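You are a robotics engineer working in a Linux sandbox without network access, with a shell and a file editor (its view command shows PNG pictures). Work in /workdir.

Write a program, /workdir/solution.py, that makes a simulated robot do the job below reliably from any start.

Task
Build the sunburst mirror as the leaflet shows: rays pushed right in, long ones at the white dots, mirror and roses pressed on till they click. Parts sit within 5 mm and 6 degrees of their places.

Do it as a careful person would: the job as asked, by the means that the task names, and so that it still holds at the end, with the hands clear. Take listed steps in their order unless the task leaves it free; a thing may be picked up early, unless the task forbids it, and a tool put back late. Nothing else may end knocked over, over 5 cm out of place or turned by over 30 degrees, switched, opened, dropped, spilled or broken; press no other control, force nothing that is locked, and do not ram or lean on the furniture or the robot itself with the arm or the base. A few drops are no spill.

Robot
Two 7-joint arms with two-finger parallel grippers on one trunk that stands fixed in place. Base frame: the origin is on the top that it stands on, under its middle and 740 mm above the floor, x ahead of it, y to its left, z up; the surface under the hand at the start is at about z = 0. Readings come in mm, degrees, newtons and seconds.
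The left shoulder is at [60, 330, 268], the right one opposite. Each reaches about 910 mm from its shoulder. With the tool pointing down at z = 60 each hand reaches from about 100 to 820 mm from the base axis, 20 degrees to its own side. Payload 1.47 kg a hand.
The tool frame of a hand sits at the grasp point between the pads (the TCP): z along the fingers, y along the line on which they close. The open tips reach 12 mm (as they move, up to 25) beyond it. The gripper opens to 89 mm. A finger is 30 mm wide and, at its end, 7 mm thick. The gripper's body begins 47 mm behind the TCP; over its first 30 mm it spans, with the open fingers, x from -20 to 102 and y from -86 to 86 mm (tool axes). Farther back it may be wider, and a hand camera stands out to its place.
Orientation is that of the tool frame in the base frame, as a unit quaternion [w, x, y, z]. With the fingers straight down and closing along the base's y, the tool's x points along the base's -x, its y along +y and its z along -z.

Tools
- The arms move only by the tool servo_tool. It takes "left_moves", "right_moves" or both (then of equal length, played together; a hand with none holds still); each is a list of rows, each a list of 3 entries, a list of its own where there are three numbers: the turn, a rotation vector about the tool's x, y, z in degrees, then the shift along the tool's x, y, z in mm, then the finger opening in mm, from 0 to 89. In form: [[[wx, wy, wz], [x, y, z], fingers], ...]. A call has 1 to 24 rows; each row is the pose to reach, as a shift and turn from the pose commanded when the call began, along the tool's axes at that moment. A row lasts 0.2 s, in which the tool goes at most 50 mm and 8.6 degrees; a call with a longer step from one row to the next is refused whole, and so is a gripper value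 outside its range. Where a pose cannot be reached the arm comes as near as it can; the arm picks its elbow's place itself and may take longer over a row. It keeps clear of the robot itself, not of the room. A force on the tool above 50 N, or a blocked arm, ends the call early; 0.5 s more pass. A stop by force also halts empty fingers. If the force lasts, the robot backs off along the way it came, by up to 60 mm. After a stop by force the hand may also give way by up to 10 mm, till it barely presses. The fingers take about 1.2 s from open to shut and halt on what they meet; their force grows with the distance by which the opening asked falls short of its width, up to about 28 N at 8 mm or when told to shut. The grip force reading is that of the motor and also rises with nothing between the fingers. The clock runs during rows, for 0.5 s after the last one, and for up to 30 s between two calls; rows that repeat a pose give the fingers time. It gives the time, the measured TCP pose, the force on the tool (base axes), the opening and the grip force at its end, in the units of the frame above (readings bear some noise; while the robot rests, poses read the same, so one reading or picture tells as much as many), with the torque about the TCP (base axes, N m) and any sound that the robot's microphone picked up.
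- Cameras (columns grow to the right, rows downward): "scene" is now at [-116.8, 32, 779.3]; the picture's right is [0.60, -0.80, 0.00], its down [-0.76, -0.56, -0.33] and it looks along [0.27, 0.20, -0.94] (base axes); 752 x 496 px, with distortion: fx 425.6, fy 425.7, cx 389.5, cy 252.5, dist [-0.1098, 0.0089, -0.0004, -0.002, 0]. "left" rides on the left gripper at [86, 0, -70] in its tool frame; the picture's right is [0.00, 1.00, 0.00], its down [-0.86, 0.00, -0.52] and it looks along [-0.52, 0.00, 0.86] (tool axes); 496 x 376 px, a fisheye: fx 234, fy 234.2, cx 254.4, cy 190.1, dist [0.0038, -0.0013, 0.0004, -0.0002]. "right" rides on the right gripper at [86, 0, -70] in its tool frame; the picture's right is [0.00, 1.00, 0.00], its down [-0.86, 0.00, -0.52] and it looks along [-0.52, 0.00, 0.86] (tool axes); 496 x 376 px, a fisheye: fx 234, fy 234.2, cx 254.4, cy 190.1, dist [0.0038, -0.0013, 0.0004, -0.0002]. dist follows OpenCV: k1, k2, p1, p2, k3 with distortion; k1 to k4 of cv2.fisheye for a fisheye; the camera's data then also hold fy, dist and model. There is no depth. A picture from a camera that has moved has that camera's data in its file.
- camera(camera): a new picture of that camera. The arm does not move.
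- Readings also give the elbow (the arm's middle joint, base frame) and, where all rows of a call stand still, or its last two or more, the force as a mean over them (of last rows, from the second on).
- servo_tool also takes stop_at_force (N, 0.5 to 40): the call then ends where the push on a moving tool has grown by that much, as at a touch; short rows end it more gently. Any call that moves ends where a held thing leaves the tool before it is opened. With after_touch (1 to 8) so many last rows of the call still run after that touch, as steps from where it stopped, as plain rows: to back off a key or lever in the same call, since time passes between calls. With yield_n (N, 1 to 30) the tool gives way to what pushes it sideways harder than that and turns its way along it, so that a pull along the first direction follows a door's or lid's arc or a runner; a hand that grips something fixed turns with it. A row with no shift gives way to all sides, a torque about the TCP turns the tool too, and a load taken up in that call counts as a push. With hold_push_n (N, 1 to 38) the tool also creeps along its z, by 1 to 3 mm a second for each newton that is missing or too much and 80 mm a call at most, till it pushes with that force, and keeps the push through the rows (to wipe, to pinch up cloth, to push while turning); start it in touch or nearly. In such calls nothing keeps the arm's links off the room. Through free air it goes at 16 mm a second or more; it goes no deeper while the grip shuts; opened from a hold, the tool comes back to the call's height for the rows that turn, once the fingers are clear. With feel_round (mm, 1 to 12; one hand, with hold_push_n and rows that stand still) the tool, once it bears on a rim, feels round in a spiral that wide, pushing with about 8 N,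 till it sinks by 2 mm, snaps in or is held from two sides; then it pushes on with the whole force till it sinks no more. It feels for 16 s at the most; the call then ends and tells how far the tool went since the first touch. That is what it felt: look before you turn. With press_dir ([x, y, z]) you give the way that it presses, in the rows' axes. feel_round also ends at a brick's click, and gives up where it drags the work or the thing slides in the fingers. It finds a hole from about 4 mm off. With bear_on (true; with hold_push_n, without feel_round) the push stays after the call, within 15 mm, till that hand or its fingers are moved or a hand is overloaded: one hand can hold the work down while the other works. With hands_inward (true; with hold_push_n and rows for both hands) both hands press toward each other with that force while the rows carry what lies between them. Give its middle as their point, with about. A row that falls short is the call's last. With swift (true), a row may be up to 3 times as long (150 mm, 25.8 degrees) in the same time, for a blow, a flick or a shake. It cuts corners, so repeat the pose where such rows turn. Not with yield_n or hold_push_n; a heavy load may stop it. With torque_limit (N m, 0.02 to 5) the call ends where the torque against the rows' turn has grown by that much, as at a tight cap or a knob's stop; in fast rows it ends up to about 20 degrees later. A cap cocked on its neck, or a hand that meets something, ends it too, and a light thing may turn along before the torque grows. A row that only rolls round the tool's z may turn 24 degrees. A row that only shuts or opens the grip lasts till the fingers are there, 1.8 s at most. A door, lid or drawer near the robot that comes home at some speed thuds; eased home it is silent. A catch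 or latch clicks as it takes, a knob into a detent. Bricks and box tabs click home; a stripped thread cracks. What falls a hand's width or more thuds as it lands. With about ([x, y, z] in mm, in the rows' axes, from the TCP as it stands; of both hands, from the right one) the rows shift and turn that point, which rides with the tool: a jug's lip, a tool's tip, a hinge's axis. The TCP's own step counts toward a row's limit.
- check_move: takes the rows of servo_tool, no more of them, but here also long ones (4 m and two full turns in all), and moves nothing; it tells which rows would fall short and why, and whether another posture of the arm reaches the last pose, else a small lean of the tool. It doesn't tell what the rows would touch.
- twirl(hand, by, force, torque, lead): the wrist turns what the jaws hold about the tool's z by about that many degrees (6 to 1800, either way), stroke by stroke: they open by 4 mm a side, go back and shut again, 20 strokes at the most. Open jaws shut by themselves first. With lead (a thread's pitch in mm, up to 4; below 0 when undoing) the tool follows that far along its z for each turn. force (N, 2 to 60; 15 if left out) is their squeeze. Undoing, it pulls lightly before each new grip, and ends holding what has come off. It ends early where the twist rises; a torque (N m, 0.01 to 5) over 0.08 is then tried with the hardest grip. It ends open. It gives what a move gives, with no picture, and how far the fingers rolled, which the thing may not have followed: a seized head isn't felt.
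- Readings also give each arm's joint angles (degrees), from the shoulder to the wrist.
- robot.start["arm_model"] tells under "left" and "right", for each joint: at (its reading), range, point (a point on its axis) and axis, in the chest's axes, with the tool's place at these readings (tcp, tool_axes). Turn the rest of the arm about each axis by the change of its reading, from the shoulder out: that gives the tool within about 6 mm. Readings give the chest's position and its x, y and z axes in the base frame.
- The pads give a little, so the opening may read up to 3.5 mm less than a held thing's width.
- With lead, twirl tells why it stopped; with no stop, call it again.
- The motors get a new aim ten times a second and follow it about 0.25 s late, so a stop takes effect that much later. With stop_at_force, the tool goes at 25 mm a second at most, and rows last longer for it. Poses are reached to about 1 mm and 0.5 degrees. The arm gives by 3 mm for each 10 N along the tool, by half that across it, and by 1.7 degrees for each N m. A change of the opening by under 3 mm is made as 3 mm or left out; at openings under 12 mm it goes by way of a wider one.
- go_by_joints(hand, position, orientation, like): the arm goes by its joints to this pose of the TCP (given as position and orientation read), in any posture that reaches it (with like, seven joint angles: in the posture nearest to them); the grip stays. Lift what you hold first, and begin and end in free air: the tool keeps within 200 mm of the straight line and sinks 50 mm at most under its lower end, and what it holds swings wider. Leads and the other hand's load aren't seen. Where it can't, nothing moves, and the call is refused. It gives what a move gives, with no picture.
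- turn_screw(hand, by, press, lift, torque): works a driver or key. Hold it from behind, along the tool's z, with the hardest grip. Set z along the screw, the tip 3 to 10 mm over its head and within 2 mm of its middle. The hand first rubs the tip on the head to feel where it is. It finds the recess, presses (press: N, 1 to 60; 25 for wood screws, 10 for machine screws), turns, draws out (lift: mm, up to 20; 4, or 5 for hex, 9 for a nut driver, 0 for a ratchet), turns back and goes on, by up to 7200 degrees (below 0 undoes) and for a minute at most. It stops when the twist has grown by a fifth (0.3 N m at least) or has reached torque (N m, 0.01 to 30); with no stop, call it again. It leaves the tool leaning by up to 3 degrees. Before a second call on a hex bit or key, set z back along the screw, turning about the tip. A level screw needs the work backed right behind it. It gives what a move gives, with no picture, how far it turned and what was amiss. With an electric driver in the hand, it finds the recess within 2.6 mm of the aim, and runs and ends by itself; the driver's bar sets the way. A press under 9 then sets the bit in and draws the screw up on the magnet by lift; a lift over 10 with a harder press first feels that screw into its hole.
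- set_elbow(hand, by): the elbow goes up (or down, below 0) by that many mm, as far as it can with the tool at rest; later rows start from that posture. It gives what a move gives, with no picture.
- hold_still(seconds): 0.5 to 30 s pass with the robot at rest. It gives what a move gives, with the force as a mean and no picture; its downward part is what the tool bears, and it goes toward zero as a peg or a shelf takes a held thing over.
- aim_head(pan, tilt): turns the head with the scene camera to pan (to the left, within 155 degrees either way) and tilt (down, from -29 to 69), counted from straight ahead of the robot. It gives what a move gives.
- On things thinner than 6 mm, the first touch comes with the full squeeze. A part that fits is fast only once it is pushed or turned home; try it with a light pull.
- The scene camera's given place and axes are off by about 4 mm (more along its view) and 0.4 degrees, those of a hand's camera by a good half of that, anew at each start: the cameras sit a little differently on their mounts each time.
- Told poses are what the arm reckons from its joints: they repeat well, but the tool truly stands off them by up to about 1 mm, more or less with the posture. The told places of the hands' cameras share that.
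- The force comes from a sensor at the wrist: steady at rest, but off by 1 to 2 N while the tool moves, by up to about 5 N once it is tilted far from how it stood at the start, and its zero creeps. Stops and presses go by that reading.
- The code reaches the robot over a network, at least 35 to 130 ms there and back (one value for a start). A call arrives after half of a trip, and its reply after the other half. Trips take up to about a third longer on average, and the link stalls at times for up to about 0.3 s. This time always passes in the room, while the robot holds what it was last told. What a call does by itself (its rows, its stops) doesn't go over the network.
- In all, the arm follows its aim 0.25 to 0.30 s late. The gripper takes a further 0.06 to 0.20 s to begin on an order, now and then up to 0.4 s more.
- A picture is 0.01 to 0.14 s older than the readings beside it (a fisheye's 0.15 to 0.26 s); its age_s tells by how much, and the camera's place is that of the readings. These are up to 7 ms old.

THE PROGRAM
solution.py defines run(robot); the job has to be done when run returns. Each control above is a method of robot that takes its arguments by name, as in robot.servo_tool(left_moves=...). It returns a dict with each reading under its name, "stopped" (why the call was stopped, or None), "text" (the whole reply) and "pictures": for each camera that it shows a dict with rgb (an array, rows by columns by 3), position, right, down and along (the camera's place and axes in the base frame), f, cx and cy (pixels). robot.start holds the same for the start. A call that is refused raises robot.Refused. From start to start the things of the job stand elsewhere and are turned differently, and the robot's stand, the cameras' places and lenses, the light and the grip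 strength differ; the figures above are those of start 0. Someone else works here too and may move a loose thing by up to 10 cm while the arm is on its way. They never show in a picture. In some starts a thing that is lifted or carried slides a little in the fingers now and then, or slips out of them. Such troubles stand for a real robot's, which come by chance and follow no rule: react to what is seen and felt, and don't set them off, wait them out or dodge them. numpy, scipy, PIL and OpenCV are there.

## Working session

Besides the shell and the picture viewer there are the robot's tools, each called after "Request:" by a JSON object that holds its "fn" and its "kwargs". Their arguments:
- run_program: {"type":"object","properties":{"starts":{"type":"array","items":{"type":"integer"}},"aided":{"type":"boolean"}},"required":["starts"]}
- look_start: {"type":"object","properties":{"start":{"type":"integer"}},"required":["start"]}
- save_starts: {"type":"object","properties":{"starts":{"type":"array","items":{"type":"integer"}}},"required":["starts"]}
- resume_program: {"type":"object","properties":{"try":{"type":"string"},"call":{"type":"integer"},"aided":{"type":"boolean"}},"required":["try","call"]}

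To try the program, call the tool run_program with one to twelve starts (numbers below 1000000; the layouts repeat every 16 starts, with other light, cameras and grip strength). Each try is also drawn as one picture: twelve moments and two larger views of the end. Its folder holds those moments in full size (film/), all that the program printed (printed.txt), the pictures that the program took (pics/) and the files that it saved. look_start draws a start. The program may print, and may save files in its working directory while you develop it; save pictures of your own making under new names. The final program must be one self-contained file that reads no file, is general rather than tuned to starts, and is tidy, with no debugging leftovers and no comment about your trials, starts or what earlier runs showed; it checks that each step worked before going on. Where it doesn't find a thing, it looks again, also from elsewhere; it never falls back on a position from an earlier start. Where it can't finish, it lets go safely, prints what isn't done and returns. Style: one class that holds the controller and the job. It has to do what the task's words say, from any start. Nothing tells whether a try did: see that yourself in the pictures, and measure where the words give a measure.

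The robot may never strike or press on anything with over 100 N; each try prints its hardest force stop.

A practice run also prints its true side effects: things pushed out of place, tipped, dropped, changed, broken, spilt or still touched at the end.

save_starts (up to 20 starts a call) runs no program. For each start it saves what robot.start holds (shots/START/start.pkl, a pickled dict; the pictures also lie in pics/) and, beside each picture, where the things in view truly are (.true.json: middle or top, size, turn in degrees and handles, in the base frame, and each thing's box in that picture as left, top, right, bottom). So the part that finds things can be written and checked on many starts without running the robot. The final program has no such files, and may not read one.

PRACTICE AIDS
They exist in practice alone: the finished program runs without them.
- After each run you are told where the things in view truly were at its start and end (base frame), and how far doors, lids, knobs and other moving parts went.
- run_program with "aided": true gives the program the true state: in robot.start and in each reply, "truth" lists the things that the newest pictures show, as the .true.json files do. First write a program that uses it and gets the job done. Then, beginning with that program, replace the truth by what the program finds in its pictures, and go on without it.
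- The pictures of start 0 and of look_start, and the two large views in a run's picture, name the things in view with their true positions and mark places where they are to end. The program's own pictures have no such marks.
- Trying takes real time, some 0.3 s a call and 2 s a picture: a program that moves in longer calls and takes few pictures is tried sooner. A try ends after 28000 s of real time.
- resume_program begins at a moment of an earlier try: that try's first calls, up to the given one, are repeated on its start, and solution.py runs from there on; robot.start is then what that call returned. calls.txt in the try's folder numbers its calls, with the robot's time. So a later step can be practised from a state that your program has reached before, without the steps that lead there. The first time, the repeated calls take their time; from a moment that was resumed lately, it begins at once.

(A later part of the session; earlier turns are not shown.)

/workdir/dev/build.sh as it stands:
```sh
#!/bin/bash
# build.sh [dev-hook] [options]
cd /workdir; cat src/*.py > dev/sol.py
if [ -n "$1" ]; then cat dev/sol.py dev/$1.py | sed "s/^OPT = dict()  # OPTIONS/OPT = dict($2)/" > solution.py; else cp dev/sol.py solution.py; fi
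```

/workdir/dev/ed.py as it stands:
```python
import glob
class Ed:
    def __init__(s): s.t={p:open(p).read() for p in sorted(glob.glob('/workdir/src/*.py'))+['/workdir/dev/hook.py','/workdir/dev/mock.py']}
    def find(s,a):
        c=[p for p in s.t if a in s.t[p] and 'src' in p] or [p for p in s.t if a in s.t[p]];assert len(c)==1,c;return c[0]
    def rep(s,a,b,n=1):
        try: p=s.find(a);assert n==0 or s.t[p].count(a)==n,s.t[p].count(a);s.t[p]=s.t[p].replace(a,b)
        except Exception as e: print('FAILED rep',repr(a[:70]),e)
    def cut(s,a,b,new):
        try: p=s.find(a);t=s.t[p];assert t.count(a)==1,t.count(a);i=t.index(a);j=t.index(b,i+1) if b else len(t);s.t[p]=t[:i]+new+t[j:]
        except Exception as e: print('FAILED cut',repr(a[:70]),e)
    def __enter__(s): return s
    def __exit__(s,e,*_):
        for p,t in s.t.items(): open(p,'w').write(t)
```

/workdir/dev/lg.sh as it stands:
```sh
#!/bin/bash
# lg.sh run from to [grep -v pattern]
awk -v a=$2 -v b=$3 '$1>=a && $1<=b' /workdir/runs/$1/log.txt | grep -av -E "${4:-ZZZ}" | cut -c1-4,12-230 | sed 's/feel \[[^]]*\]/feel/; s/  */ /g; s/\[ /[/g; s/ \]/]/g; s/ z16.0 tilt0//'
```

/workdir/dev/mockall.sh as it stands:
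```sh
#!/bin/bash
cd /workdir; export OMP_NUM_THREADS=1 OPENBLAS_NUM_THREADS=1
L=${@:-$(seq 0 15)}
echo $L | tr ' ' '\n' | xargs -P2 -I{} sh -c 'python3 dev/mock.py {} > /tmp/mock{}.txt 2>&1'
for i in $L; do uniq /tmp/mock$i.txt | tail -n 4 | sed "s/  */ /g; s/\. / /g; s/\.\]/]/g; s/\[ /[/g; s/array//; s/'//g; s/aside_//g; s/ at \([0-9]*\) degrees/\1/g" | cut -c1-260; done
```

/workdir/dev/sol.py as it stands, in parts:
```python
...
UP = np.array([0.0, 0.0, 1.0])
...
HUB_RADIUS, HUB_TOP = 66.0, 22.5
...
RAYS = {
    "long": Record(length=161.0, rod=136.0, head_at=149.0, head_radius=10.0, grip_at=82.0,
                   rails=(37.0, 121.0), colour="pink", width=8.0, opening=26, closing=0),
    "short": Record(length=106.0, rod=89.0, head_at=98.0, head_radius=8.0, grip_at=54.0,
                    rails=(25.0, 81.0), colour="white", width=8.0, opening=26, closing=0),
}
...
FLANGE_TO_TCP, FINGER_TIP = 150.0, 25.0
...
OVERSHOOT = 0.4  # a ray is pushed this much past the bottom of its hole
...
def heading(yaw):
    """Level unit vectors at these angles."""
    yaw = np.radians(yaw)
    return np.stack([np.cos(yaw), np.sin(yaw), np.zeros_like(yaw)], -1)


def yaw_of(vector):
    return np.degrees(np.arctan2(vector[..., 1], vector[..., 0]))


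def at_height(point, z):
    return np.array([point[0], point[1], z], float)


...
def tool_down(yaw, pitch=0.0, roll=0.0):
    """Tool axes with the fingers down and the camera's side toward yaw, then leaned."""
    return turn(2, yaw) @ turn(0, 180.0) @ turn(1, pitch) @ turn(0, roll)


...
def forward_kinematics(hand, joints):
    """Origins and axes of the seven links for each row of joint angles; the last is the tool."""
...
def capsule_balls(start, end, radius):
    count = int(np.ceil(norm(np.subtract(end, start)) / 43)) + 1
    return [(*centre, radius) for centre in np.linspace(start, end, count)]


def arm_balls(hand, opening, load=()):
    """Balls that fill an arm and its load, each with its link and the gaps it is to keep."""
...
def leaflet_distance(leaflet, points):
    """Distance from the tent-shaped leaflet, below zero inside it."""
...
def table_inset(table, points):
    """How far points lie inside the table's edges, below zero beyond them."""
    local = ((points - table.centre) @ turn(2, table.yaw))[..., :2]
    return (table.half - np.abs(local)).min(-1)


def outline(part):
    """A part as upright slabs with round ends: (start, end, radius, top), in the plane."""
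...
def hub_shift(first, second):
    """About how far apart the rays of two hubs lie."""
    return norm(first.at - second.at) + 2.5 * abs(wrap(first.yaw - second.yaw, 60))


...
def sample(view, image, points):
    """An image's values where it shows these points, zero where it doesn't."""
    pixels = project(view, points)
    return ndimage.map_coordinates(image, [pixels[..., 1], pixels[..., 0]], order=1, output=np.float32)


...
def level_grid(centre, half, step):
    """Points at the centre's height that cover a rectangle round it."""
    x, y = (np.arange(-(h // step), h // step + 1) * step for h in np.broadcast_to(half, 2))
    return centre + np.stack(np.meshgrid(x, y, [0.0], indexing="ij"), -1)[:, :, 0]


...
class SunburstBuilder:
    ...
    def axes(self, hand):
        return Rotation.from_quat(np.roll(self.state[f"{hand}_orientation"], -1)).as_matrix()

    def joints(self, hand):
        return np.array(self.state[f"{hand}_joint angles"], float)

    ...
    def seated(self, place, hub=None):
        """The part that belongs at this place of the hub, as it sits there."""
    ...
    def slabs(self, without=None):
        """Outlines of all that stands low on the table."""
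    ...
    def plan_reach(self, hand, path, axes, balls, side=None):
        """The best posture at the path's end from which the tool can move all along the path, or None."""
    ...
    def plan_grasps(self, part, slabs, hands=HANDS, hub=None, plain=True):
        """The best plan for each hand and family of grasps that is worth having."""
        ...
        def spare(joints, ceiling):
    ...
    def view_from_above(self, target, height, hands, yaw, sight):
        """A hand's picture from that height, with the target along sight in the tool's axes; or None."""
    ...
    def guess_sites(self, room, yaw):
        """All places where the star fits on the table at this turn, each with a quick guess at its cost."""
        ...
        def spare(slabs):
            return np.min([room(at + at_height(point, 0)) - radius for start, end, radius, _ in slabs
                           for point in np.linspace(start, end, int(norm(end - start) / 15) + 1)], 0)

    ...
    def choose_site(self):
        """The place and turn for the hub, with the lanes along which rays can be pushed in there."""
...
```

View /tmp/all.png

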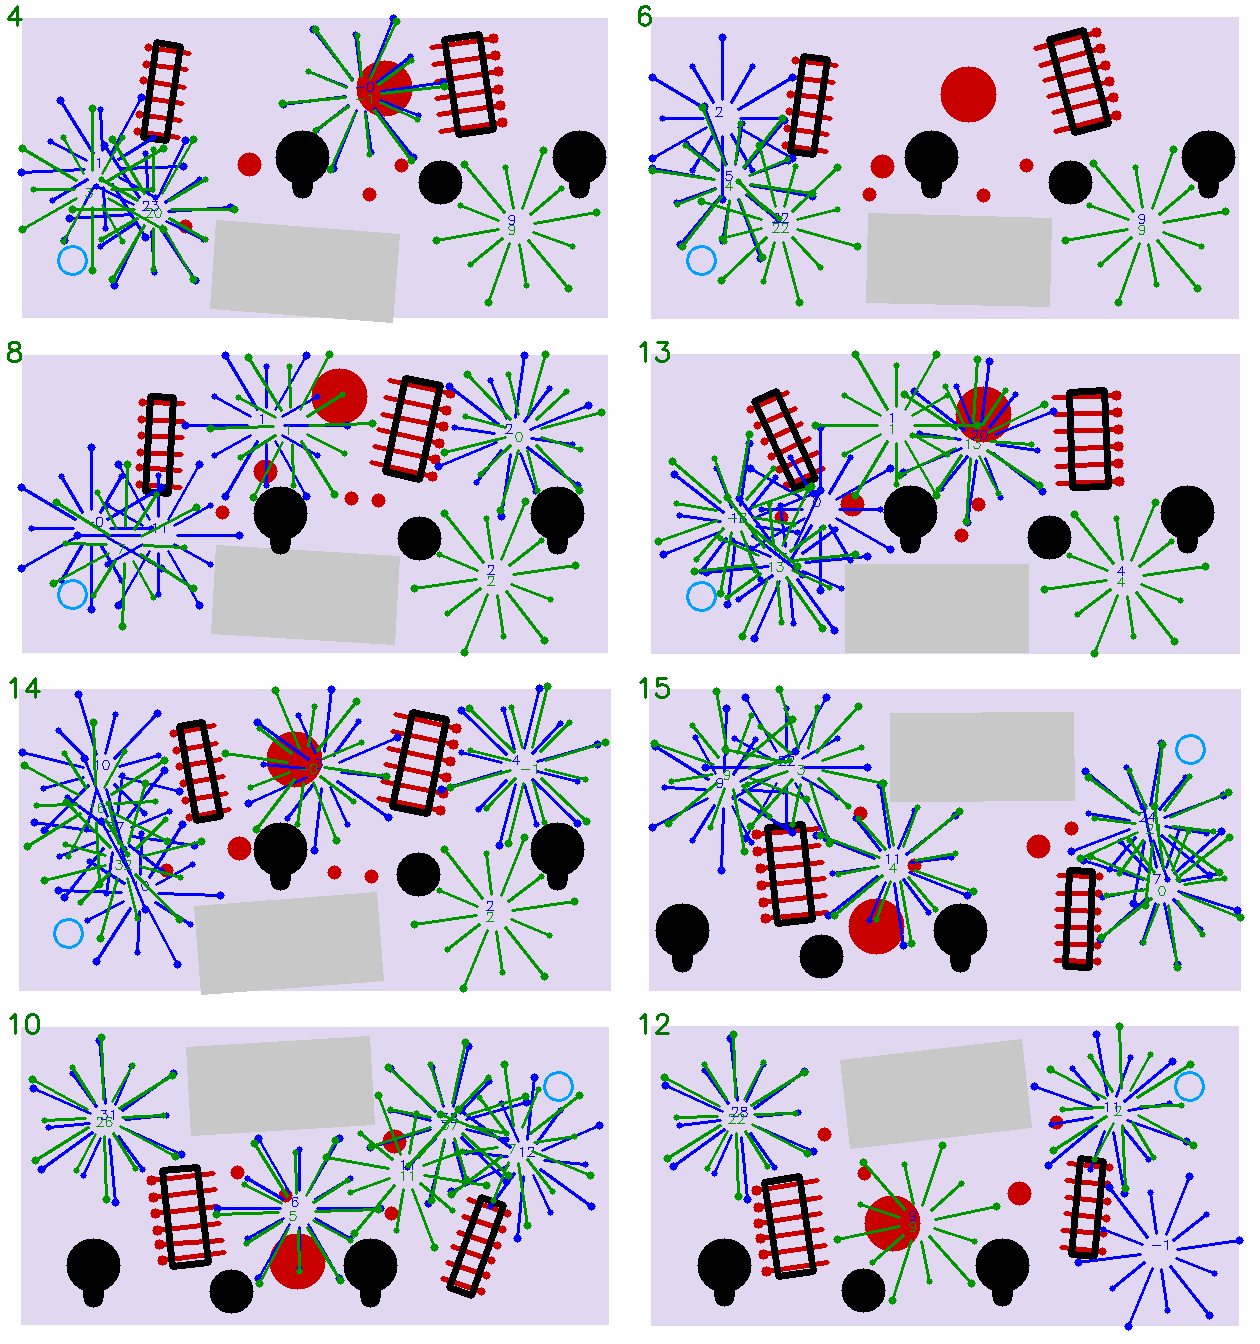

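```bash
cd /workdir; cp -r src src_017; cat > /tmp/e1.py <<'E'
from ed import Ed
with Ed() as e:
    e.rep('LEAFLET = Record(width=436.0, depth=210.0, ridge=142.0, height=275.0)','LEAFLET = Record(width=424.0, depth=202.0, ridge=137.0, height=270.0)\nVASE = Record(radius=37.0, height=150.0, mouth=10.5)')
    e.rep("FINGER_BACK = 8.0  # from the middle of the shut fingers to where they touch a ray's head\n","")
    e.rep("FLANGE_TO_TCP, FINGER_TIP = 150.0, 25.0","FLANGE_TO_TCP, FINGER_TIP, FINGER_SIDE = 150.0, 25.0, 15.0")
    e.rep("(ray.length, ray.length + 22, 17)","(ray.length, ray.length + 40, 9)")
    e.rep("leaflet.foot - 10 * heading","leaflet.foot - 5 * heading")
    e.rep('''def find_tall_things(''','''def find_vase(views, near):
    """The foot of a glass vase near this point, from the dark ring of its mouth; or None."""
    grid, ways = level_grid(at_height(near, VASE.height), 90, 1.5).reshape(-1, 3), heading(np.arange(0, 360, 22.5))
    score = np.zeros(len(grid))
    for view in views:
        inner, rim, outer = (sample(view, view.light, grid[:, None] + (VASE.mouth + off) * ways) for off in (-6, 0, 6))
        score = np.maximum(score, np.percentile(np.minimum(inner, outer) - rim, 25, axis=1))
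    return at_height(grid[score.argmax()], 0) if score.max() > 0.06 else None


def find_tall_things(''')
    e.cut('''    blobs = [grid[labels == label]''','\n\ndef open_grid','''    things = []
    for blob in (grid[labels == label] for label in range(1, count + 1)):
        if len(blob) >= 12:
            vase, radius = find_vase(views, blob.mean(0)), np.clip(8 * np.sqrt(len(blob) / np.pi) + 30, 70, 105)
            things.append((blob.mean(0), radius) if vase is None else (vase, VASE.radius))
    return things
''')
    e.rep("(at[:2], at[:2], radius + 25, 0) for at, radius in self.scene.tall]","(at[:2], at[:2], radius, 0) for at, radius in self.scene.tall]")
    e.cut('''        table = self.scene.table
        grid = table.grid[::2, ::2]
        tall''','''        tall = [(at''','''        grid = self.scene.table.grid
''')
    e.rep("(points - grid[0, 0])[..., :2] / 8","(points - grid[0, 0])[..., :2] / 4")
    e.rep("capsule_balls(at, at + 170 * UP, radius)","capsule_balls(at, at + 135 * UP, radius)")
    e.rep("(leaflet_distance(self.scene.leaflet, centres) - size).min(1)","(leaflet_distance(self.scene.leaflet, centres) - size - 4 * arm).min(1)")
    e.cut("        end = at_height(seat.at + (RAYS","        return min(filter(None, plans)",'''        end = at_height(seat.at + (RAYS[seat.kind].length + FINGER_SIDE - OVERSHOOT) * seat.axis, FINGER_TIP + 4.5)
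        start = end + (gap + 4) * seat.axis - 1.2 * UP
        plans = [self.plan_reach(hand, [end, start, start + 80 * UP], tool_down(yaw_of(seat.axis) + spin), arm_balls(hand, 0), 0)
                 for hand in HANDS for spin in (0, 180)]
''')
    e.rep('''                           2 * (joints[:, 5] * np.sign(start[5]) - 6)]
''','''                           2 * (joints[:, 5] * np.sign(start[5]) - 6)]
                if self.held.part is self.hub:
                    upright = forward_kinematics(hand, joints)[1][:, -1, 2] @ self.held.axes[2]
                    limits.append(45 - 3 * np.degrees(np.arccos(np.minimum(upright, 1))))
''')
    e.rep('''            self.scene.tall = find_tall_things(views, self.scene.table, self.scene.leaflet, self.slabs())
            self.site = self.choose_site()
''','''            self.note_tall_things(views)
            self.site = self.choose_site()

    def note_tall_things(self, views):
        """Finds what else stands on the table, with a closer look at whatever is not made out."""
        self.scene.tall = find_tall_things(views, self.scene.table, self.scene.leaflet, self.slabs())
        closer = [self.view_from_above(at + 100 * UP, 370, HANDS, yaw_of(at), (-0.4, 0, 0.92))
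                  for at, radius in self.scene.tall if radius > VASE.radius]
        if any(closer):
            self.scene.tall = find_tall_things([*views, *filter(None, closer)], self.scene.table, self.scene.leaflet, self.slabs())
''')
    e.cut('    def guess_sites','        def spare(slabs)','''    def guess_sites(self, room, at, yaw, least):
        """Those of these places where the star has so much room at this yaw, each with a quick guess at its cost."""
        table = self.scene.table
        at = at[(room(at) > HUB_RADIUS) & (table_inset(table, at) > 150)]

''')
    e.rep("np.minimum(spare(outline(seat)), table_inset(table, head) - 6))","np.minimum(spare(outline(seat)), table_inset(table, head) - 3))")
    e.rep("np.flatnonzero(tightest > 8)","np.flatnonzero(tightest > least)")
    e.cut("        sites = [site for yaw in range(0, 60, 5)","            for place, ground in zip",'''        rough = [site for yaw in range(0, 60, 5) for site in self.guess_sites(room, self.scene.table.grid[::2, ::2], yaw, -3)]
        tried, good = [], []
        for guess in sorted(rough, key=lambda site: site.guess):
            if any(hub_shift(guess, other) < 24 + 4 * len(tried) for other in tried):
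                continue
            fine = [site for yaw in guess.yaw + np.arange(-3, 3.1, 1.5)
                    for site in self.guess_sites(room, level_grid(guess.at, 6, 2.0), yaw, 3.5)]
            if not fine:
                continue
            site = min(fine, key=lambda site: site.guess)
            tried.append(site)
''')
    e.rep('''        if not good:
            raise RuntimeError("there is no room to build")
        return min(good, key=lambda site: site.cost)
''','''        pegs = [Record(kind="mirror", angle=0)] + [Record(kind="rose", angle=angle) for angle in range(0, 360, 60)]
        for site in sorted(good, key=lambda site: site.cost):
            if all(self.plan_grasps(self.seated(peg, site), slabs, hub=site) for peg in pegs):
                return site
        raise RuntimeError("there is no room to build")
''')
    e.rep("        if b.scene: b.cnt['trouble']+=1;return","        if b.scene:\n            b.cnt['trouble']+=1\n            if not b.site: raise RuntimeError('nosite')\n            return")
    e.rep("b.hub=p[0];b.loose=p[1:];","b.hub=p[0];b.loose=p[1:];ta={4:[(np.array([-185,876,0.]),37.)],15:[(np.array([491,-878,0.]),37.)]}.get(b.s,ta);")
E
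cd dev; PYTHONPATH=. python3 /tmp/e1.py; cd ..; dev/build.sh; python3 dev/t_survey.py | cut -c1-150; dev/mockall.sh
```

```text
0 [275. 198.] [358. 702.] 0.2 leaf [400. 210.] 0 [ 493. -382.]37  | hub 1 e7 s2.4 | long 6 e6 s0.7 | short 6 e7 s0.7 | mirror 1 e5 s3.2 | rose 3 e5 s1
1 [  30. -296.] [358. 704.] 0.0 leaf [-106. -338.] -179 [-194.  288.]37  | hub 1 e2 s1.7 | long 6 e4 s1.4 | short 6 e6 s1.8 | mirror 1 e5 s2.2 | rose 
2 [ 224. -148.] [360. 704.] 0.0 leaf [ 372. -186.] 0 [ 447. -732.]37  | hub 1 e10 s0.6 | long 6 e10 s0.7 | short 6 e5 s0.9 | mirror 1 e2 s1.8 | rose 3
3 [ 272. -194.] [356. 698.] 0.0 leaf [ 404. -160.] 1 [ 483. -776.]37  | hub 1 e2 s2.4 | long 6 e7 s0.7 | short 9 e3 s1.2 X0.4[  32. -563.] X0.4[  -8. 
4 [ 35. 299.] [356. 697.] 0.3 leaf [-106.  320.] -184 [-251.   -9.]70 [-207.  888.]80  | hub 1 e4 s2.5 | long 6 e6 s1.7 | short 6 e4 s1.8 | mirror 1 e
5 [ 278. -194.] [358. 698.] 0.0 leaf [ 364. -308.] 0 [ 488. -774.]37  | hub 1 e1 s2.1 | long 6 e4 s0.7 | short 7 e22 s0.7 X0.4[ 111. -419.] | mirror 1
6 [ 34. 298.] [358. 698.] 0.0 leaf [-80. 270.] -180 [-188.  878.]37  | hub 1 e4 s2.3 | long 6 e7 s1.9 | short 6 e4 s1.7 | mirror 1 e4 s1.4 | rose 3 e1
7 [  82. -244.] [354. 700.] 0.0 leaf [ -54. -160.] -179 [-141.  336.]37  | hub 1 e6 s2.1 | long 6 e5 s1.7 | short 6 e7 s0.8 | mirror 1 e9 s1.2 | rose 
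8 [ 82. 248.] [354. 696.] 0.0 leaf [-28. 274.] -183 [-135.  826.]37  | hub 1 e4 s3.2 | long 6 e5 s2.6 | short 6 e3 s1.8 | mirror 1 e4 s1.4 | rose 3 e7
9 [ 272. -196.] [356. 700.] 0.0 leaf [ 400. -210.] 0 [ 488. -778.]37  | hub 1 e4 s1.7 | long 6 e10 s0.7 | short 6 e3 s0.4 | mirror 1 e1 s2.8 | rose 3 
10 [ 274. -198.] [354. 698.] 0.0 leaf [ 382. -130.] 4 [ 488. -778.]37  | hub 1 e8 s1.4 | long 6 e9 s1.0 | short 6 e4 s1.7 | mirror 1 e1 s2.8 | rose 3 
11 [  34. -298.] [358. 702.] 0.0 leaf [ -96. -322.] -178 [-192.  283.]37  | hub 1 e4 s2.1 | long 6 e4 s1.7 | short 6 e5 s1.0 | mirror 1 e3 s0.8 | rose
12 [ 272. -194.] [356. 698.] 0.0 leaf [ 362. -193.] 6 [ 486. -775.]37  | hub 1 e3 s2.4 | long 6 e7 s0.7 | short 6 e5 s1.4 | mirror 1 e3 s3.4 | rose 3 
13 [ 80. 248.] [356. 700.] 0.0 leaf [-64. 276.] -179 [-142.  828.]37  | hub 1 e3 s3.1 | long 6 e9 s1.9 | short 6 e4 s1.7 | mirror 1 e2 s1.0 | rose 3 e
14 [ 82. 247.] [359. 703.] 0.4 leaf [-56. 299.] -176 [-140.  832.]37  | hub 1 e8 s2.3 | long 6 e5 s2.7 | short 6 e7 s1.2 | mirror 1 e5 s1.0 | rose 4 e
15 [ 276. -294.] [357. 703.] -0.3 leaf [ 368. -377.] 0 [ 521. -885.]102  | hub 1 e10 s1.1 | long 6 e9 s0.9 | short 9 e10 s1.5 X0.3[  62. -583.] X0.2[ 
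The sunburst mirror is built.
0 (([344., 670]), np.float64(15.0), 303, 11, 40) {rose: 2, hub: 2, long: 2} l8 l56 l35 l40 l9 l34 l3 l2 l8 l14 l10 l9 l7 l5 l5 l4 l4 l6 calls 416 worst [16 9 8 32 24 11] top 256 t 9 87
The sunburst mirror is built.
1 (([-90., -778]), np.float64(0.0), 418, 10, 40) {hub: 2, rose: 2} r36 r10 r8 r12 r16 r1 r7 r11 r11 r8 r3 r6 r9 r11 r36 r39 r9 r7 calls 399 worst [9 1 2 5 24 -1] top 347 t 7 75
The sunburst mirror is built.
2 (([360., 338]), np.float64(8.0), 696, 8, 43) {hub: 3, long: 1, short: 3, mirror: 1} l14 l11 r8 r8 l10 l8 r7 l7 r10 r9 l9 l13 l8 r10 l11 l14 l17 l15 l11 calls 467 worst [24 4 18 9 63 -15] top 203 t 9 49
Looking again: the left arm has no clear way.
The sunburst mirror is built.
3 (([398., 280]), np.float64(56.5), 655, 7, 40) {rose: 2, hub: 4, long: 1, trouble: 2, short: 5, mirror: 1} l7 l53 l42 l15 r7 r2 r6 l47 r3 l47 r8 l9 l12 l6 l4 l5 r10 l7 r2 l8 l9 calls 583 worst [22 12 7 4 90 -7] top 289 t 9 84
The sunburst mirror is built.
4 (([-22., 808]), np.float64(53.5), 993, 8, 250) {hub: 3, mirror: 1} l9 l9 l9 l6 l11 l3 l9 l5 l18 l8 l8 l12 l2 l12 l5 l6 l2 l17 l35 calls 391 worst [11 8 2 56 63 8] top 385 t 6 52
Looking again: a part (short) is out of reach.
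Not fitted: short330, mirror0, rose0, rose120, rose240.
5 (([206., -686]), np.float64(3.5), 387, 11, 40) {short: 4, hub: 2, trouble: 8} r9 r8 r6 r15 r9 r7 r2 r18 r8 r32 r9 r17 r11 calls 354 worst [6 7 7 112 68 2] top 407 t 8 74
The sunburst mirror is built.
6 (([-30., 794]), np.float64(48.5), 941, 8, 250) {hub: 3, mirror: 1} l41 l8 l12 l7 l5 l3 l10 l5 l7 l17 l8 l8 l1 l11 l6 l2 l9 l41 l35 calls 396 worst [6 17 23 43 63 4] top 266 t 6 56
The sunburst mirror is built.
7 (([-18., -728]), np.float64(5.0), 460, 9, 40) {rose: 2, hub: 3} r35 r13 r9 r9 r11 r7 r11 r13 r4 r18 r8 r9 r11 r2 r18 r36 r4 r7 r9 calls 407 worst [8 22 32 12 24 4] top 320 t 7 31
Looking again: there is no room to build.
Looking again: nosite.
Not fitted: long0, long60, long120, long180, long240, long300, short30, short90, short150, short210, short270, short330, mirror0, rose0, rose120, rose240.
8 None {trouble: 8} calls 3 worst [999 999 999 999 999 999] top 0 t 0 2
Looking again: the left arm has no clear way.
The sunburst mirror is built.
9 (([396., 294]), np.float64(-3.0), 584, 8, 40) {hub: 3, long: 1, trouble: 1, short: 3} l9 l46 l6 l38 r6 r8 l5 l38 l40 l8 r10 r7 r8 l6 l11 l8 l10 r3 l5 r9 calls 466 worst [6 5 2 5 73 -13] top 301 t 9 36
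The sunburst mirror is built.
10 (([406., -534]), np.float64(-1.5), 936, 6, 126) {mirror: 1, hub: 3} r42 r8 r18 r17 r3 r22 r17 r7 r18 r7 r7 r2 r7 r16 r9 r3 r7 r5 r34 calls 372 worst [10 5 29 52 75 2] top 341 t 4 23
The sunburst mirror is built.
11 (([-84., -786]), np.float64(58.0), 454, 9, 40) {rose: 3, hub: 2} r35 r5 r6 r10 r4 r11 r11 r8 r9 r10 r11 r15 r12 r11 r36 r4 r4 r5 calls 399 worst [15 14 27 3 24 2] top 358 t 5 26
The sunburst mirror is built.
12 (([402., 310]), np.float64(7.0), 838, 6, 40) {hub: 5, short: 3, mirror: 1} l7 l14 r6 r26 l5 l42 r27 l4 l61 l6 l10 r12 l4 l7 r12 l4 r12 l8 l7 l13 r24 calls 493 worst [23 17 3 8 75 -10] top 204 t 6 31
The sunburst mirror is built.
13 (([22., 744]), np.float64(50.0), 1053, 6, 250) {rose: 1, hub: 4} l9 l15 l5 l4 l15 l5 l2 l14 l12 l9 l15 l7 l12 l3 l15 l12 l35 l6 l35 l35 calls 403 worst [9 18 1 49 90 1] top 351 t 6 38
Looking again: a part (mirror) is out of reach.
Not fitted: mirror0, rose0, rose120, rose240.
14 (([100., 726]), np.float64(25.0), 559, 8, 40) {rose: 1, hub: 4, trouble: 7} l38 l9 l3 l11 l3 l3 l9 l5 l11 l8 l11 l7 l8 l15 l2 l8 calls 332 worst [47 6 25 49 67 10] top 165 t 5 14
Looking again: the right arm has no clear way.
The sunburst mirror is built.
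15 (([250., -794]), np.float64(35.0), 793, 7, 59) {hub: 5, hub: 1, trouble: 1} r34 r2 r7 r7 r2 r6 r7 r4 r7 r7 r6 r5 r6 r14 r10 r0 r8 r7 r5 r4 r37 calls 407 worst [7 12 30 119 75 11] top 322 t 5 44
```

```bash
cd /workdir; dev/build.sh hook "troubles=3"; python3 -c "import solution"
```

```text
(no output)
```

Request:
{"fn": "run_program", "kwargs": {"starts": [11,2,10,13], "aided": true}}

```text
start 11: the program did not end by itself; ended at 22597 s after 8523 calls; force stops 0; side effects: none; picture: runs/018_start11/film.png
truly, at the start (base frame, mm): sunburst hub middle [242.0, -332.0, 16.0], turned -101.0 degrees; long rosebud ray middle [297.0, -567.0, 18.0], turned -54.0 degrees; long rosebud ray middle [265.0, -590.0, 18.0], turned -54.0 degrees; long rosebud ray middle [232.0, -614.0, 18.0], turned -54.0 degrees; long rosebud ray middle [200.0, -638.0, 18.0], turned -54.0 degrees; long rosebud ray middle [168.0, -661.0, 18.0], turned -54.0 degrees; long rosebud ray middle [136.0, -685.0, 18.0], turned -54.0 degrees; short pearl ray middle [247.0, -97.0, 18.0], turned 94.0 degrees; short pearl ray middle [207.0, -100.0, 18.0], turned 94.0 degrees; short pearl ray middle [168.0, -102.0, 18.0], turned 94.0 degrees; short pearl ray middle [128.0, -105.0, 18.0], turned 94.0 degrees; short pearl ray middle [88.0, -108.0, 18.0], turned 94.0 degrees; short pearl ray middle [48.0, -111.0, 18.0], turned 94.0 degrees; round gilt mirror middle [-29.0, -187.0, 6.0], turned 75.0 degrees; pink paper rose middle [81.0, -449.0, 15.0], turned 114.0 degrees; pink paper rose middle [45.0, -572.0, 15.0], turned 2.0 degrees
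truly, at the end (base frame, mm): sunburst hub middle [-88.0, -789.0, 21.0], turned 176.0 degrees; long rosebud ray middle [292.0, -569.0, 18.0], turned -53.0 degrees; long rosebud ray middle [-172.0, -889.0, 7.0], turned -140.0 degrees; long rosebud ray middle [-213.0, -779.0, 17.0], turned 174.0 degrees; long rosebud ray middle [-144.0, -670.0, 12.0], turned 114.0 degrees; long rosebud ray middle [-21.0, -684.0, 12.0], turned 58.0 degrees; long rosebud ray middle [212.0, 107.0, 7.0], turned -29.0 degrees; short pearl ray middle [247.0, -97.0, 18.0], turned 94.0 degrees; short pearl ray middle [207.0, -100.0, 18.0], turned 94.0 degrees; short pearl ray middle [168.0, -102.0, 18.0], turned 94.0 degrees; short pearl ray middle [128.0, -105.0, 18.0], turned 94.0 degrees; short pearl ray middle [88.0, -108.0, 18.0], turned 94.0 degrees; short pearl ray middle [48.0, -111.0, 18.0], turned 94.0 degrees; round gilt mirror middle [-29.0, -187.0, 6.0], turned 75.0 degrees; pink paper rose middle [81.0, -449.0, 15.0], turned 114.0 degrees; pink paper rose middle [179.0, -902.0, 15.0], turned 171.0 degrees
Looking again: the fingers met something on their way down.
Looking again: a part (hub) slipped out of the fingers.

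start 2: the program ran to its end; ended at 1439 s after 987 calls; force stops 0; side effects: none; picture: runs/018_start2/film.png
truly, at the start (base frame, mm): sunburst hub middle [6.0, -155.0, 16.0], turned 25.0 degrees; long rosebud ray middle [25.0, 150.0, 18.0], turned 84.0 degrees; long rosebud ray middle [64.0, 146.0, 18.0], turned 84.0 degrees; long rosebud ray middle [104.0, 142.0, 18.0], turned 84.0 degrees; long rosebud ray middle [144.0, 138.0, 18.0], turned 84.0 degrees; long rosebud ray middle [184.0, 134.0, 18.0], turned 84.0 degrees; long rosebud ray middle [224.0, 130.0, 18.0], turned 84.0 degrees; short pearl ray middle [15.0, -472.0, 18.0], turned -119.0 degrees; short pearl ray middle [50.0, -491.0, 18.0], turned -119.0 degrees; short pearl ray middle [86.0, -511.0, 18.0], turned -119.0 degrees; short pearl ray middle [121.0, -530.0, 18.0], turned -119.0 degrees; short pearl ray middle [156.0, -549.0, 18.0], turned -119.0 degrees; short pearl ray middle [191.0, -568.0, 18.0], turned -119.0 degrees; round gilt mirror middle [185.0, -262.0, 6.0], turned 41.0 degrees; pink paper rose middle [279.0, -169.0, 15.0], turned -82.0 degrees; pink paper rose middle [265.0, -33.0, 15.0], turned 70.0 degrees
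truly, at the end (base frame, mm): sunburst hub middle [405.0, 163.0, 16.0], turned -86.0 degrees; long rosebud ray middle [26.0, 150.0, 18.0], turned 84.0 degrees; long rosebud ray middle [65.0, 146.0, 18.0], turned 84.0 degrees; long rosebud ray middle [105.0, 142.0, 18.0], turned 84.0 degrees; long rosebud ray middle [145.0, 138.0, 18.0], turned 84.0 degrees; long rosebud ray middle [185.0, 134.0, 18.0], turned 84.0 degrees; long rosebud ray middle [170.0, -137.0, 7.0], turned 31.0 degrees; short pearl ray middle [15.0, -472.0, 18.0], turned -119.0 degrees; short pearl ray middle [50.0, -491.0, 18.0], turned -119.0 degrees; short pearl ray middle [86.0, -511.0, 18.0], turned -119.0 degrees; short pearl ray middle [121.0, -530.0, 18.0], turned -119.0 degrees; short pearl ray middle [156.0, -549.0, 18.0], turned -119.0 degrees; short pearl ray middle [191.0, -568.0, 18.0], turned -119.0 degrees; round gilt mirror middle [185.0, -262.0, 6.0], turned 41.0 degrees; pink paper rose middle [279.0, -169.0, 15.0], turned -82.0 degrees; pink paper rose middle [265.0, -33.0, 15.0], turned 70.0 degrees
Looking again: a ray (long) missed its hole.
Looking again: the hub is not where it was.
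Looking again: the hub was not found.
Looking again: the hub was not found.
Looking again: the hub was not found.
Looking again: the hub was not found.
Looking again: the hub was not found.
Looking again: the hub was not found.
Looking again: the hub was not found.
Looking again: the hub was not found.
Looking again: the hub was not found.
Looking again: the hub was not found.
Looking again: the hub was not found.
Not fitted: long at 0 degrees, long at 60 degrees, long at 120 degrees, long at 180 degrees, long at 240 degrees, long at 300 degrees, short at 30 degrees, short at 90 degrees, short at 150 degrees, short at 210 degrees, short at 270 degrees, short at 330 degrees, mirror at 0 degrees, rose at 0 degrees, rose at 120 degrees, rose at 240 degrees.
calls 987 real 1933 cpu 142

start 10: the program ran to its end; ended at 981 s after 551 calls; force stops 0; side effects: none; picture: runs/018_start10/film.png
truly, at the start (base frame, mm): sunburst hub middle [74.0, -149.0, 16.0], turned -158.0 degrees; long rosebud ray middle [75.0, 103.0, 18.0], turned 96.0 degrees; long rosebud ray middle [115.0, 107.0, 18.0], turned 96.0 degrees; long rosebud ray middle [154.0, 112.0, 18.0], turned 96.0 degrees; long rosebud ray middle [194.0, 116.0, 18.0], turned 96.0 degrees; long rosebud ray middle [234.0, 121.0, 18.0], turned 96.0 degrees; long rosebud ray middle [274.0, 125.0, 18.0], turned 96.0 degrees; short pearl ray middle [9.0, -553.0, 18.0], turned -108.0 degrees; short pearl ray middle [47.0, -565.0, 18.0], turned -108.0 degrees; short pearl ray middle [85.0, -577.0, 18.0], turned -108.0 degrees; short pearl ray middle [123.0, -589.0, 18.0], turned -108.0 degrees; short pearl ray middle [161.0, -602.0, 18.0], turned -108.0 degrees; short pearl ray middle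 [200.0, -614.0, 18.0], turned -108.0 degrees; round gilt mirror middle [355.0, -389.0, 6.0], turned 78.0 degrees; pink paper rose middle [221.0, -138.0, 15.0], turned 120.0 degrees; pink paper rose middle [282.0, -17.0, 15.0], turned -81.0 degrees
truly, at the end (base frame, mm): sunburst hub middle [395.0, -554.0, 16.0], turned -137.0 degrees; long rosebud ray middle [274.0, -516.0, 11.0], turned 163.0 degrees; long rosebud ray middle [368.0, -432.0, 11.0], turned 102.0 degrees; long rosebud ray middle [421.0, -676.0, 11.0], turned -78.0 degrees; long rosebud ray middle [514.0, -591.0, 11.0], turned -18.0 degrees; long rosebud ray middle [302.0, -637.0, 11.0], turned -139.0 degrees; long rosebud ray middle [487.0, -469.0, 11.0], turned 42.0 degrees; short pearl ray middle [9.0, -553.0, 18.0], turned -108.0 degrees; short pearl ray middle [47.0, -565.0, 18.0], turned -108.0 degrees; short pearl ray middle [85.0, -577.0, 18.0], turned -108.0 degrees; short pearl ray middle [123.0, -589.0, 18.0], turned -108.0 degrees; short pearl ray middle [161.0, -602.0, 18.0], turned -108.0 degrees; short pearl ray middle [200.0, -614.0, 18.0], turned -108.0 degrees; round gilt mirror middle [115.0, -773.0, 6.0], turned 59.0 degrees; pink paper rose middle [221.0, -138.0, 15.0], turned 120.0 degrees; pink paper rose middle [282.0, -17.0, 15.0], turned -81.0 degrees
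Looking again: a part (short) is out of reach.
Looking again: a part (short) is out of reach.
Looking again: a part (short) is out of reach.
Not fitted: short at 30 degrees, short at 90 degrees, short at 150 degrees, short at 210 degrees, short at 270 degrees, short at 330 degrees, mirror at 0 degrees, rose at 60 degrees, rose at 180 degrees, rose at 300 degrees.
calls 551 real 1298 cpu 62

start 13: the program ran to its end; ended at 1329 s after 778 calls; force stops 0; side effects: none; picture: runs/018_start13/film.png
truly, at the start (base frame, mm): sunburst hub middle [295.0, 155.0, 16.0], turned 66.0 degrees; long rosebud ray middle [341.0, -93.0, 18.0], turned -88.0 degrees; long rosebud ray middle [301.0, -95.0, 18.0], turned -88.0 degrees; long rosebud ray middle [261.0, -96.0, 18.0], turned -88.0 degrees; long rosebud ray middle [221.0, -98.0, 18.0], turned -88.0 degrees; long rosebud ray middle [181.0, -99.0, 18.0], turned -88.0 degrees; long rosebud ray middle [141.0, -100.0, 18.0], turned -88.0 degrees; short pearl ray middle [325.0, 669.0, 18.0], turned 115.0 degrees; short pearl ray middle [289.0, 653.0, 18.0], turned 115.0 degrees; short pearl ray middle [253.0, 636.0, 18.0], turned 115.0 degrees; short pearl ray middle [216.0, 619.0, 18.0], turned 115.0 degrees; short pearl ray middle [180.0, 602.0, 18.0], turned 115.0 degrees; short pearl ray middle [144.0, 586.0, 18.0], turned 115.0 degrees; round gilt mirror middle [79.0, 470.0, 6.0], turned -155.0 degrees; pink paper rose middle [78.0, 166.0, 15.0], turned -12.0 degrees; pink paper rose middle [6.0, 205.0, 15.0], turned 88.0 degrees
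truly, at the end (base frame, mm): sunburst hub middle [26.0, 742.0, 16.0], turned -7.0 degrees; long rosebud ray middle [75.0, 624.0, 11.0], turned -68.0 degrees; long rosebud ray middle [151.0, 724.0, 11.0], turned -9.0 degrees; long rosebud ray middle [174.0, 892.0, 7.0], turned 62.0 degrees; long rosebud ray middle [-51.0, 640.0, 11.0], turned -127.0 degrees; long rosebud ray middle [-101.0, 758.0, 11.0], turned 173.0 degrees; long rosebud ray middle [141.0, -101.0, 18.0], turned -88.0 degrees; short pearl ray middle [289.0, 653.0, 18.0], turned 115.0 degrees; short pearl ray middle [253.0, 636.0, 18.0], turned 115.0 degrees; short pearl ray middle [216.0, 619.0, 18.0], turned 115.0 degrees; short pearl ray middle [180.0, 602.0, 18.0], turned 115.0 degrees; short pearl ray middle [144.0, 586.0, 18.0], turned 115.0 degrees; round gilt mirror middle [79.0, 470.0, 6.0], turned -155.0 degrees; pink paper rose middle [78.0, 166.0, 15.0], turned -12.0 degrees; pink paper rose middle [6.0, 205.0, 15.0], turned 88.0 degrees; pink paper rose middle [292.0, 815.0, 15.0], turned 39.0 degrees
Looking again: the fingers met something on their way down.
Looking again: the hub is not where it was.
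Looking again: a part (long) is not where it was.
Not fitted: long at 60 degrees, long at 120 degrees, long at 180 degrees, long at 240 degrees, long at 300 degrees, short at 30 degrees, short at 90 degrees, short at 150 degrees, short at 210 degrees, short at 270 degrees, short at 330 degrees, mirror at 0 degrees, rose at 0 degrees, rose at 120 degrees, rose at 240 degrees.
calls 778 real 1807 cpu 102
```

```bash
cd /workdir; dev/build.sh; du -sh runs/018*; dev/lg.sh 018_start11 0 520 'feel|grip|posture|inhand|part |sits|  hub|take long|scene' | cut -c1-170 | head -120; tail -n 4 runs/018_start11/log.txt | cut -c1-200
```

```text
65M	runs/018_start10
1.1G	runs/018_start11
79M	runs/018_start13
154M	runs/018_start2
 0 explore
 29 inspect
 29 site [-86. -786. 0.] 58.0 446 [0, 240, 300, 30, 90, 150, 210, 270, 330]
 41 calib right [-1.1, 0.63, 0.49, -0.25, 0.1, -0.21]
 41 take rose right [44. -576. 0.] [90, 14, 0, 0] 22
 50 lay rose right [180. -900. 0.] 7
 57 take hub right [241.4 -331.8 0.] [210, 0, 0, 0] 41
 66 lay hub right [-86. -786. 0.] 35
 77 inspect m0:EMPTY
 77 FIT long 60
 96 touch -0.55
 100 PUSH long 60 15.5
 110 inspect l60:0.2(0.7,11)
 110 FIT long 120
 127 touch 1.34
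 131 PUSH long 120 15.5
 141 inspect l60:1.3(1.6,11) l120:-0.3(-0.4,11)
 141 FIT long 180
 158 touch -0.99
 162 PUSH long 180 15.5
 172 inspect l60:1.3(0.7,11) l120:0.7(-0.4,11) l180:-0.4(0.1,11)
 172 take hub right [-89.3 -787.7 0.] [0, 0, 0, 0] 7
 180 lay hub right [-86. -786. 0.] 15
 184 !! servo_tool stopped in row 6 (right hand): the force on the tool changed by as much as was asked; the commanded pose now l []
 193 inspect l60:5.7(3.9,14) l120:2.0(0.7,12) l180:EMPTY m0:EMPTY
 193 FIT long 0
 206 touch 6.45
 207 lay long right [244. -868.1 7.2] 5
 214 FIT long 0
 226 touch 6.31
 227 lay long right [276. -836.1 7.2] 2
 233 FIT long 0
 245 touch 5.87
 246 lay long right [276. -804.1 7.2] 2
 252 FIT long 0
 264 touch 6.2
 265 lay long right [292. -820.1 7.2] 3
 271 FIT long 0
 283 touch 6.54
 284 lay long right [276. -820.1 7.2] 2
 290 FIT long 0
 302 touch 5.82
 303 lay long right [308. -820.1 7.2] 3
 309 take hub right [-88.3 -792.7 0.] [60, 0, 0, 0] 4
 314 !! servo_tool stopped in row 8 (right hand): the force on the tool changed by as much as was asked; the commanded pose now l []
 314 TROUBLE the fingers met something on their way down
 316 explore
 346 inspect l60:10.6(9.7,14) l120:2.5(1.1,12)
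 356 lay long right [244. -804.1 7.2] 2
 362 take hub right [-89.2 -797.7 0.] [60, 0, 0, 0] 4
 365 take hub right [-95.4 -807.5 0.] [30, 0, 0, 0] 7
 373 !! servo_tool stopped in row 5 (right hand): the held thing left the tool; the commanded pose is now the measured one []
 373 explore
 403 inspect l60:EMPTY(25.4,7) l120:1.7(1.2,11)
 413 lay long right [211.9 108. 7.2] 4
 421 take hub right [-93. -807.5 0.] [60, 0, 0, 0] 8
 431 lay hub right [-86. -786. 0.] 1
 440 inspect l120:-0.0(0.1,11) m0:EMPTY
 440 FIT long 180
 457 touch 0.44
 461 PUSH long 180 15.5
 471 inspect l120:0.9(-0.5,11) l180:1.3(1.6,11)
 471 FIT long 240
 489 touch 0.13
 493 PUSH long 240 15.5
 503 inspect l120:0.9(-0.5,11) l180:2.9(2.1,11) l240:-0.3(0.7,11)
 503 FIT long 300
 518 touch 0.49
8516 22574.6   hub [ -86.2 -790.5] 297.73 moved 5.8 n6 sc1.011 mf1.56 err [ 1.8 -1.5] 1.7 z21.0 tilt4
8518 22580.1   hub [ -90.3 -792.3] 296.44 moved 6.0 n6 sc1.033 mf1.45 err [-2.3 -3.3] 0.4 z21.0 tilt4
8520 22585.6   hub [ -85.9 -790.5] 297.71 moved 6.2 n6 sc1.012 mf1.55 err [ 2.1 -1.5] 1.7 z21.0 tilt4
8522 22591.1   hub [ -89.7 -791.8] 296.61 moved 5.3 n6 sc1.031 mf1.42 err [-1.7 -2.8] 0.6 z21.0 tilt4
```

```bash
cd /workdir; cd runs/018_start11/pics; ls | awk -F_ '$1+0>900' | xargs rm; cd /workdir; ls runs/018_start11 | tr '\n' ' ' | cut -c1-600; echo; sed -n 178,192p runs/018_start11/calls.txt | cut -c1-220; dev/lg.sh 018_start11 518 600 'feel|grip|posture|inhand|part |sits|  hub|take long|scene' | cut -c1-170 | head -20; echo; dev/lg.sh 018_start2 0 200 'feel|grip|posture|scene' | cut -c1-170
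```

```text
calls.txt film film.png log.txt pics printed.txt solution.py state100.pkl state110.pkl state1260.pkl state131.pkl state141.pkl state162.pkl state172.pkl state193.pkl state214.pkl state233.pkl state252.pkl state271.pkl state29.pkl state290.pkl state309.pkl state346.pkl state362.pkl state403.pkl state41.pkl state421.pkl state440.pkl state461.pkl state471.pkl state493.pkl state503.pkl state522.pkl state532.pkl state57.pkl state77.pkl world29.pkl world346.pkl world403.pkl 

178 312.8 s servo_tool
179 314.2 s servo_tool
180 315.9 s servo_tool
181 318.7 s go_by_joints
182 320.8 s go_by_joints
183 321.8 s servo_tool
184 323.9 s servo_tool
185 325.2 s servo_tool
186 326.6 s servo_tool
187 332.8 s go_by_joints
188 334.6 s servo_tool
189 334.7 s camera
190 338.2 s go_by_joints
191 338.3 s camera
192 341.9 s go_by_joints
 518 touch 0.49
 522 PUSH long 300 15.5
 532 inspect l120:0.9(0.1,11) l180:2.9(1.6,11) l240:1.2(0.7,11) l300:-0.4(-0.2,11)
 532 take hub right [-90.3 -787.6 0.] [90, 0, 0, 0] 7
 540 lay hub right [-86. -786. 0.] 7
 543 !! servo_tool stopped in row 6 (right hand): the force on the tool changed by as much as was asked; the commanded pose now l []

 0 explore
 29 inspect
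 29 site [348. 332. 0.] 11.5 724 [60, 120, 240, 300, 30, 90, 270]
 44 hub [5.9 -153.3] 24.42 moved 8.7 n6 sc0.997 mf0.21 err [-0.1 1.7] -0.6
 44 calib left [-0.82, 0.75, 1.21, -0.08, -0.08, 0.32]
 60 hub [6.9 -155.] 25.02 moved 2.7 n6 sc1.003 mf0.13 err [0.9 -0.] 0.0
 60 calib right [-0.15, -0.23, 3.36, -0.41, 0.06, 0.09]
 60 take hub left [6.9 -155. 0.] [210, 0, 0, 0] 13
 67 hub [5.1 -154.9] 24.5 moved 2.4 n6 sc0.991 mf0.37 err [-0.9 0.1] -0.5
 72 inhand hub [0. 0.6 0.1] tilt 0 w 10.0 28.0
 72 lay hub left [348. 332. 0.] 15
 73 inhand hub [-1.2 0.1 1.7] tilt 1 w 10.0 28.4
 83 hub [346.7 332.9] 131.84 moved 1.9 n6 sc1.000 mf0.18 err [-1.3 0.9] -0.2
 83 inspect m0:EMPTY
 83 FIT long 0
 83 take long left [223. 129.9 15.] [0, 0, 10, 0] 51
 86 part long [225.3 132.1 18.] moved 4.6 mf1.7 err [1.3 2.1] 0.4 z18.0 tilt0
 91 inhand long [1.7 -0.5 -0.1] tilt 1 w 8.4 28.0
 93 hub [347.3 332.6] 131.83 moved 0.7 n5 sc1.001 mf0.11 err [-0.7 0.6] -0.2
 93 sits long 0 True [82.3 -0. 17.] [0.5 0. 0.]
 98 touch -0.05
 102 PUSH long 0 15.5
 112 hub [356.3 322.3] 131.23 moved 14.4 n6 sc1.002 mf0.15 err [-0.7 0.3] 0.2
 112 inspect l0:14.2(13.6,11)
 112 TROUBLE a ray (long) missed its hole
 112 explore
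 137 inspect
 137 take long left [266.9 426.3 15.] [0, 0, -10, 0] 27
 140 part long [257.5 431.8 7.4] moved 15.5 mf-6.6 err [-7.5 6.8] -0.9 z11.0 tilt15
 140 take long left [257.5 431.8 7.4] [0, 0, -10, 0] 21
 142 part long [257.5 432. 7.4] moved 0.3 mf-5.8 err [-7.5 7.] -0.9 z11.0 tilt15
 147 inhand long [9.4 -0.8 -4.4] tilt 14 w 8.0 28.0
 147 lay long left [179.9 -132. 7.2] 7
 154 take hub left [360. 322. 0.] [120, 0, 0, 0] 12
 158 TROUBLE the hub is not where it was
 158 explore
```

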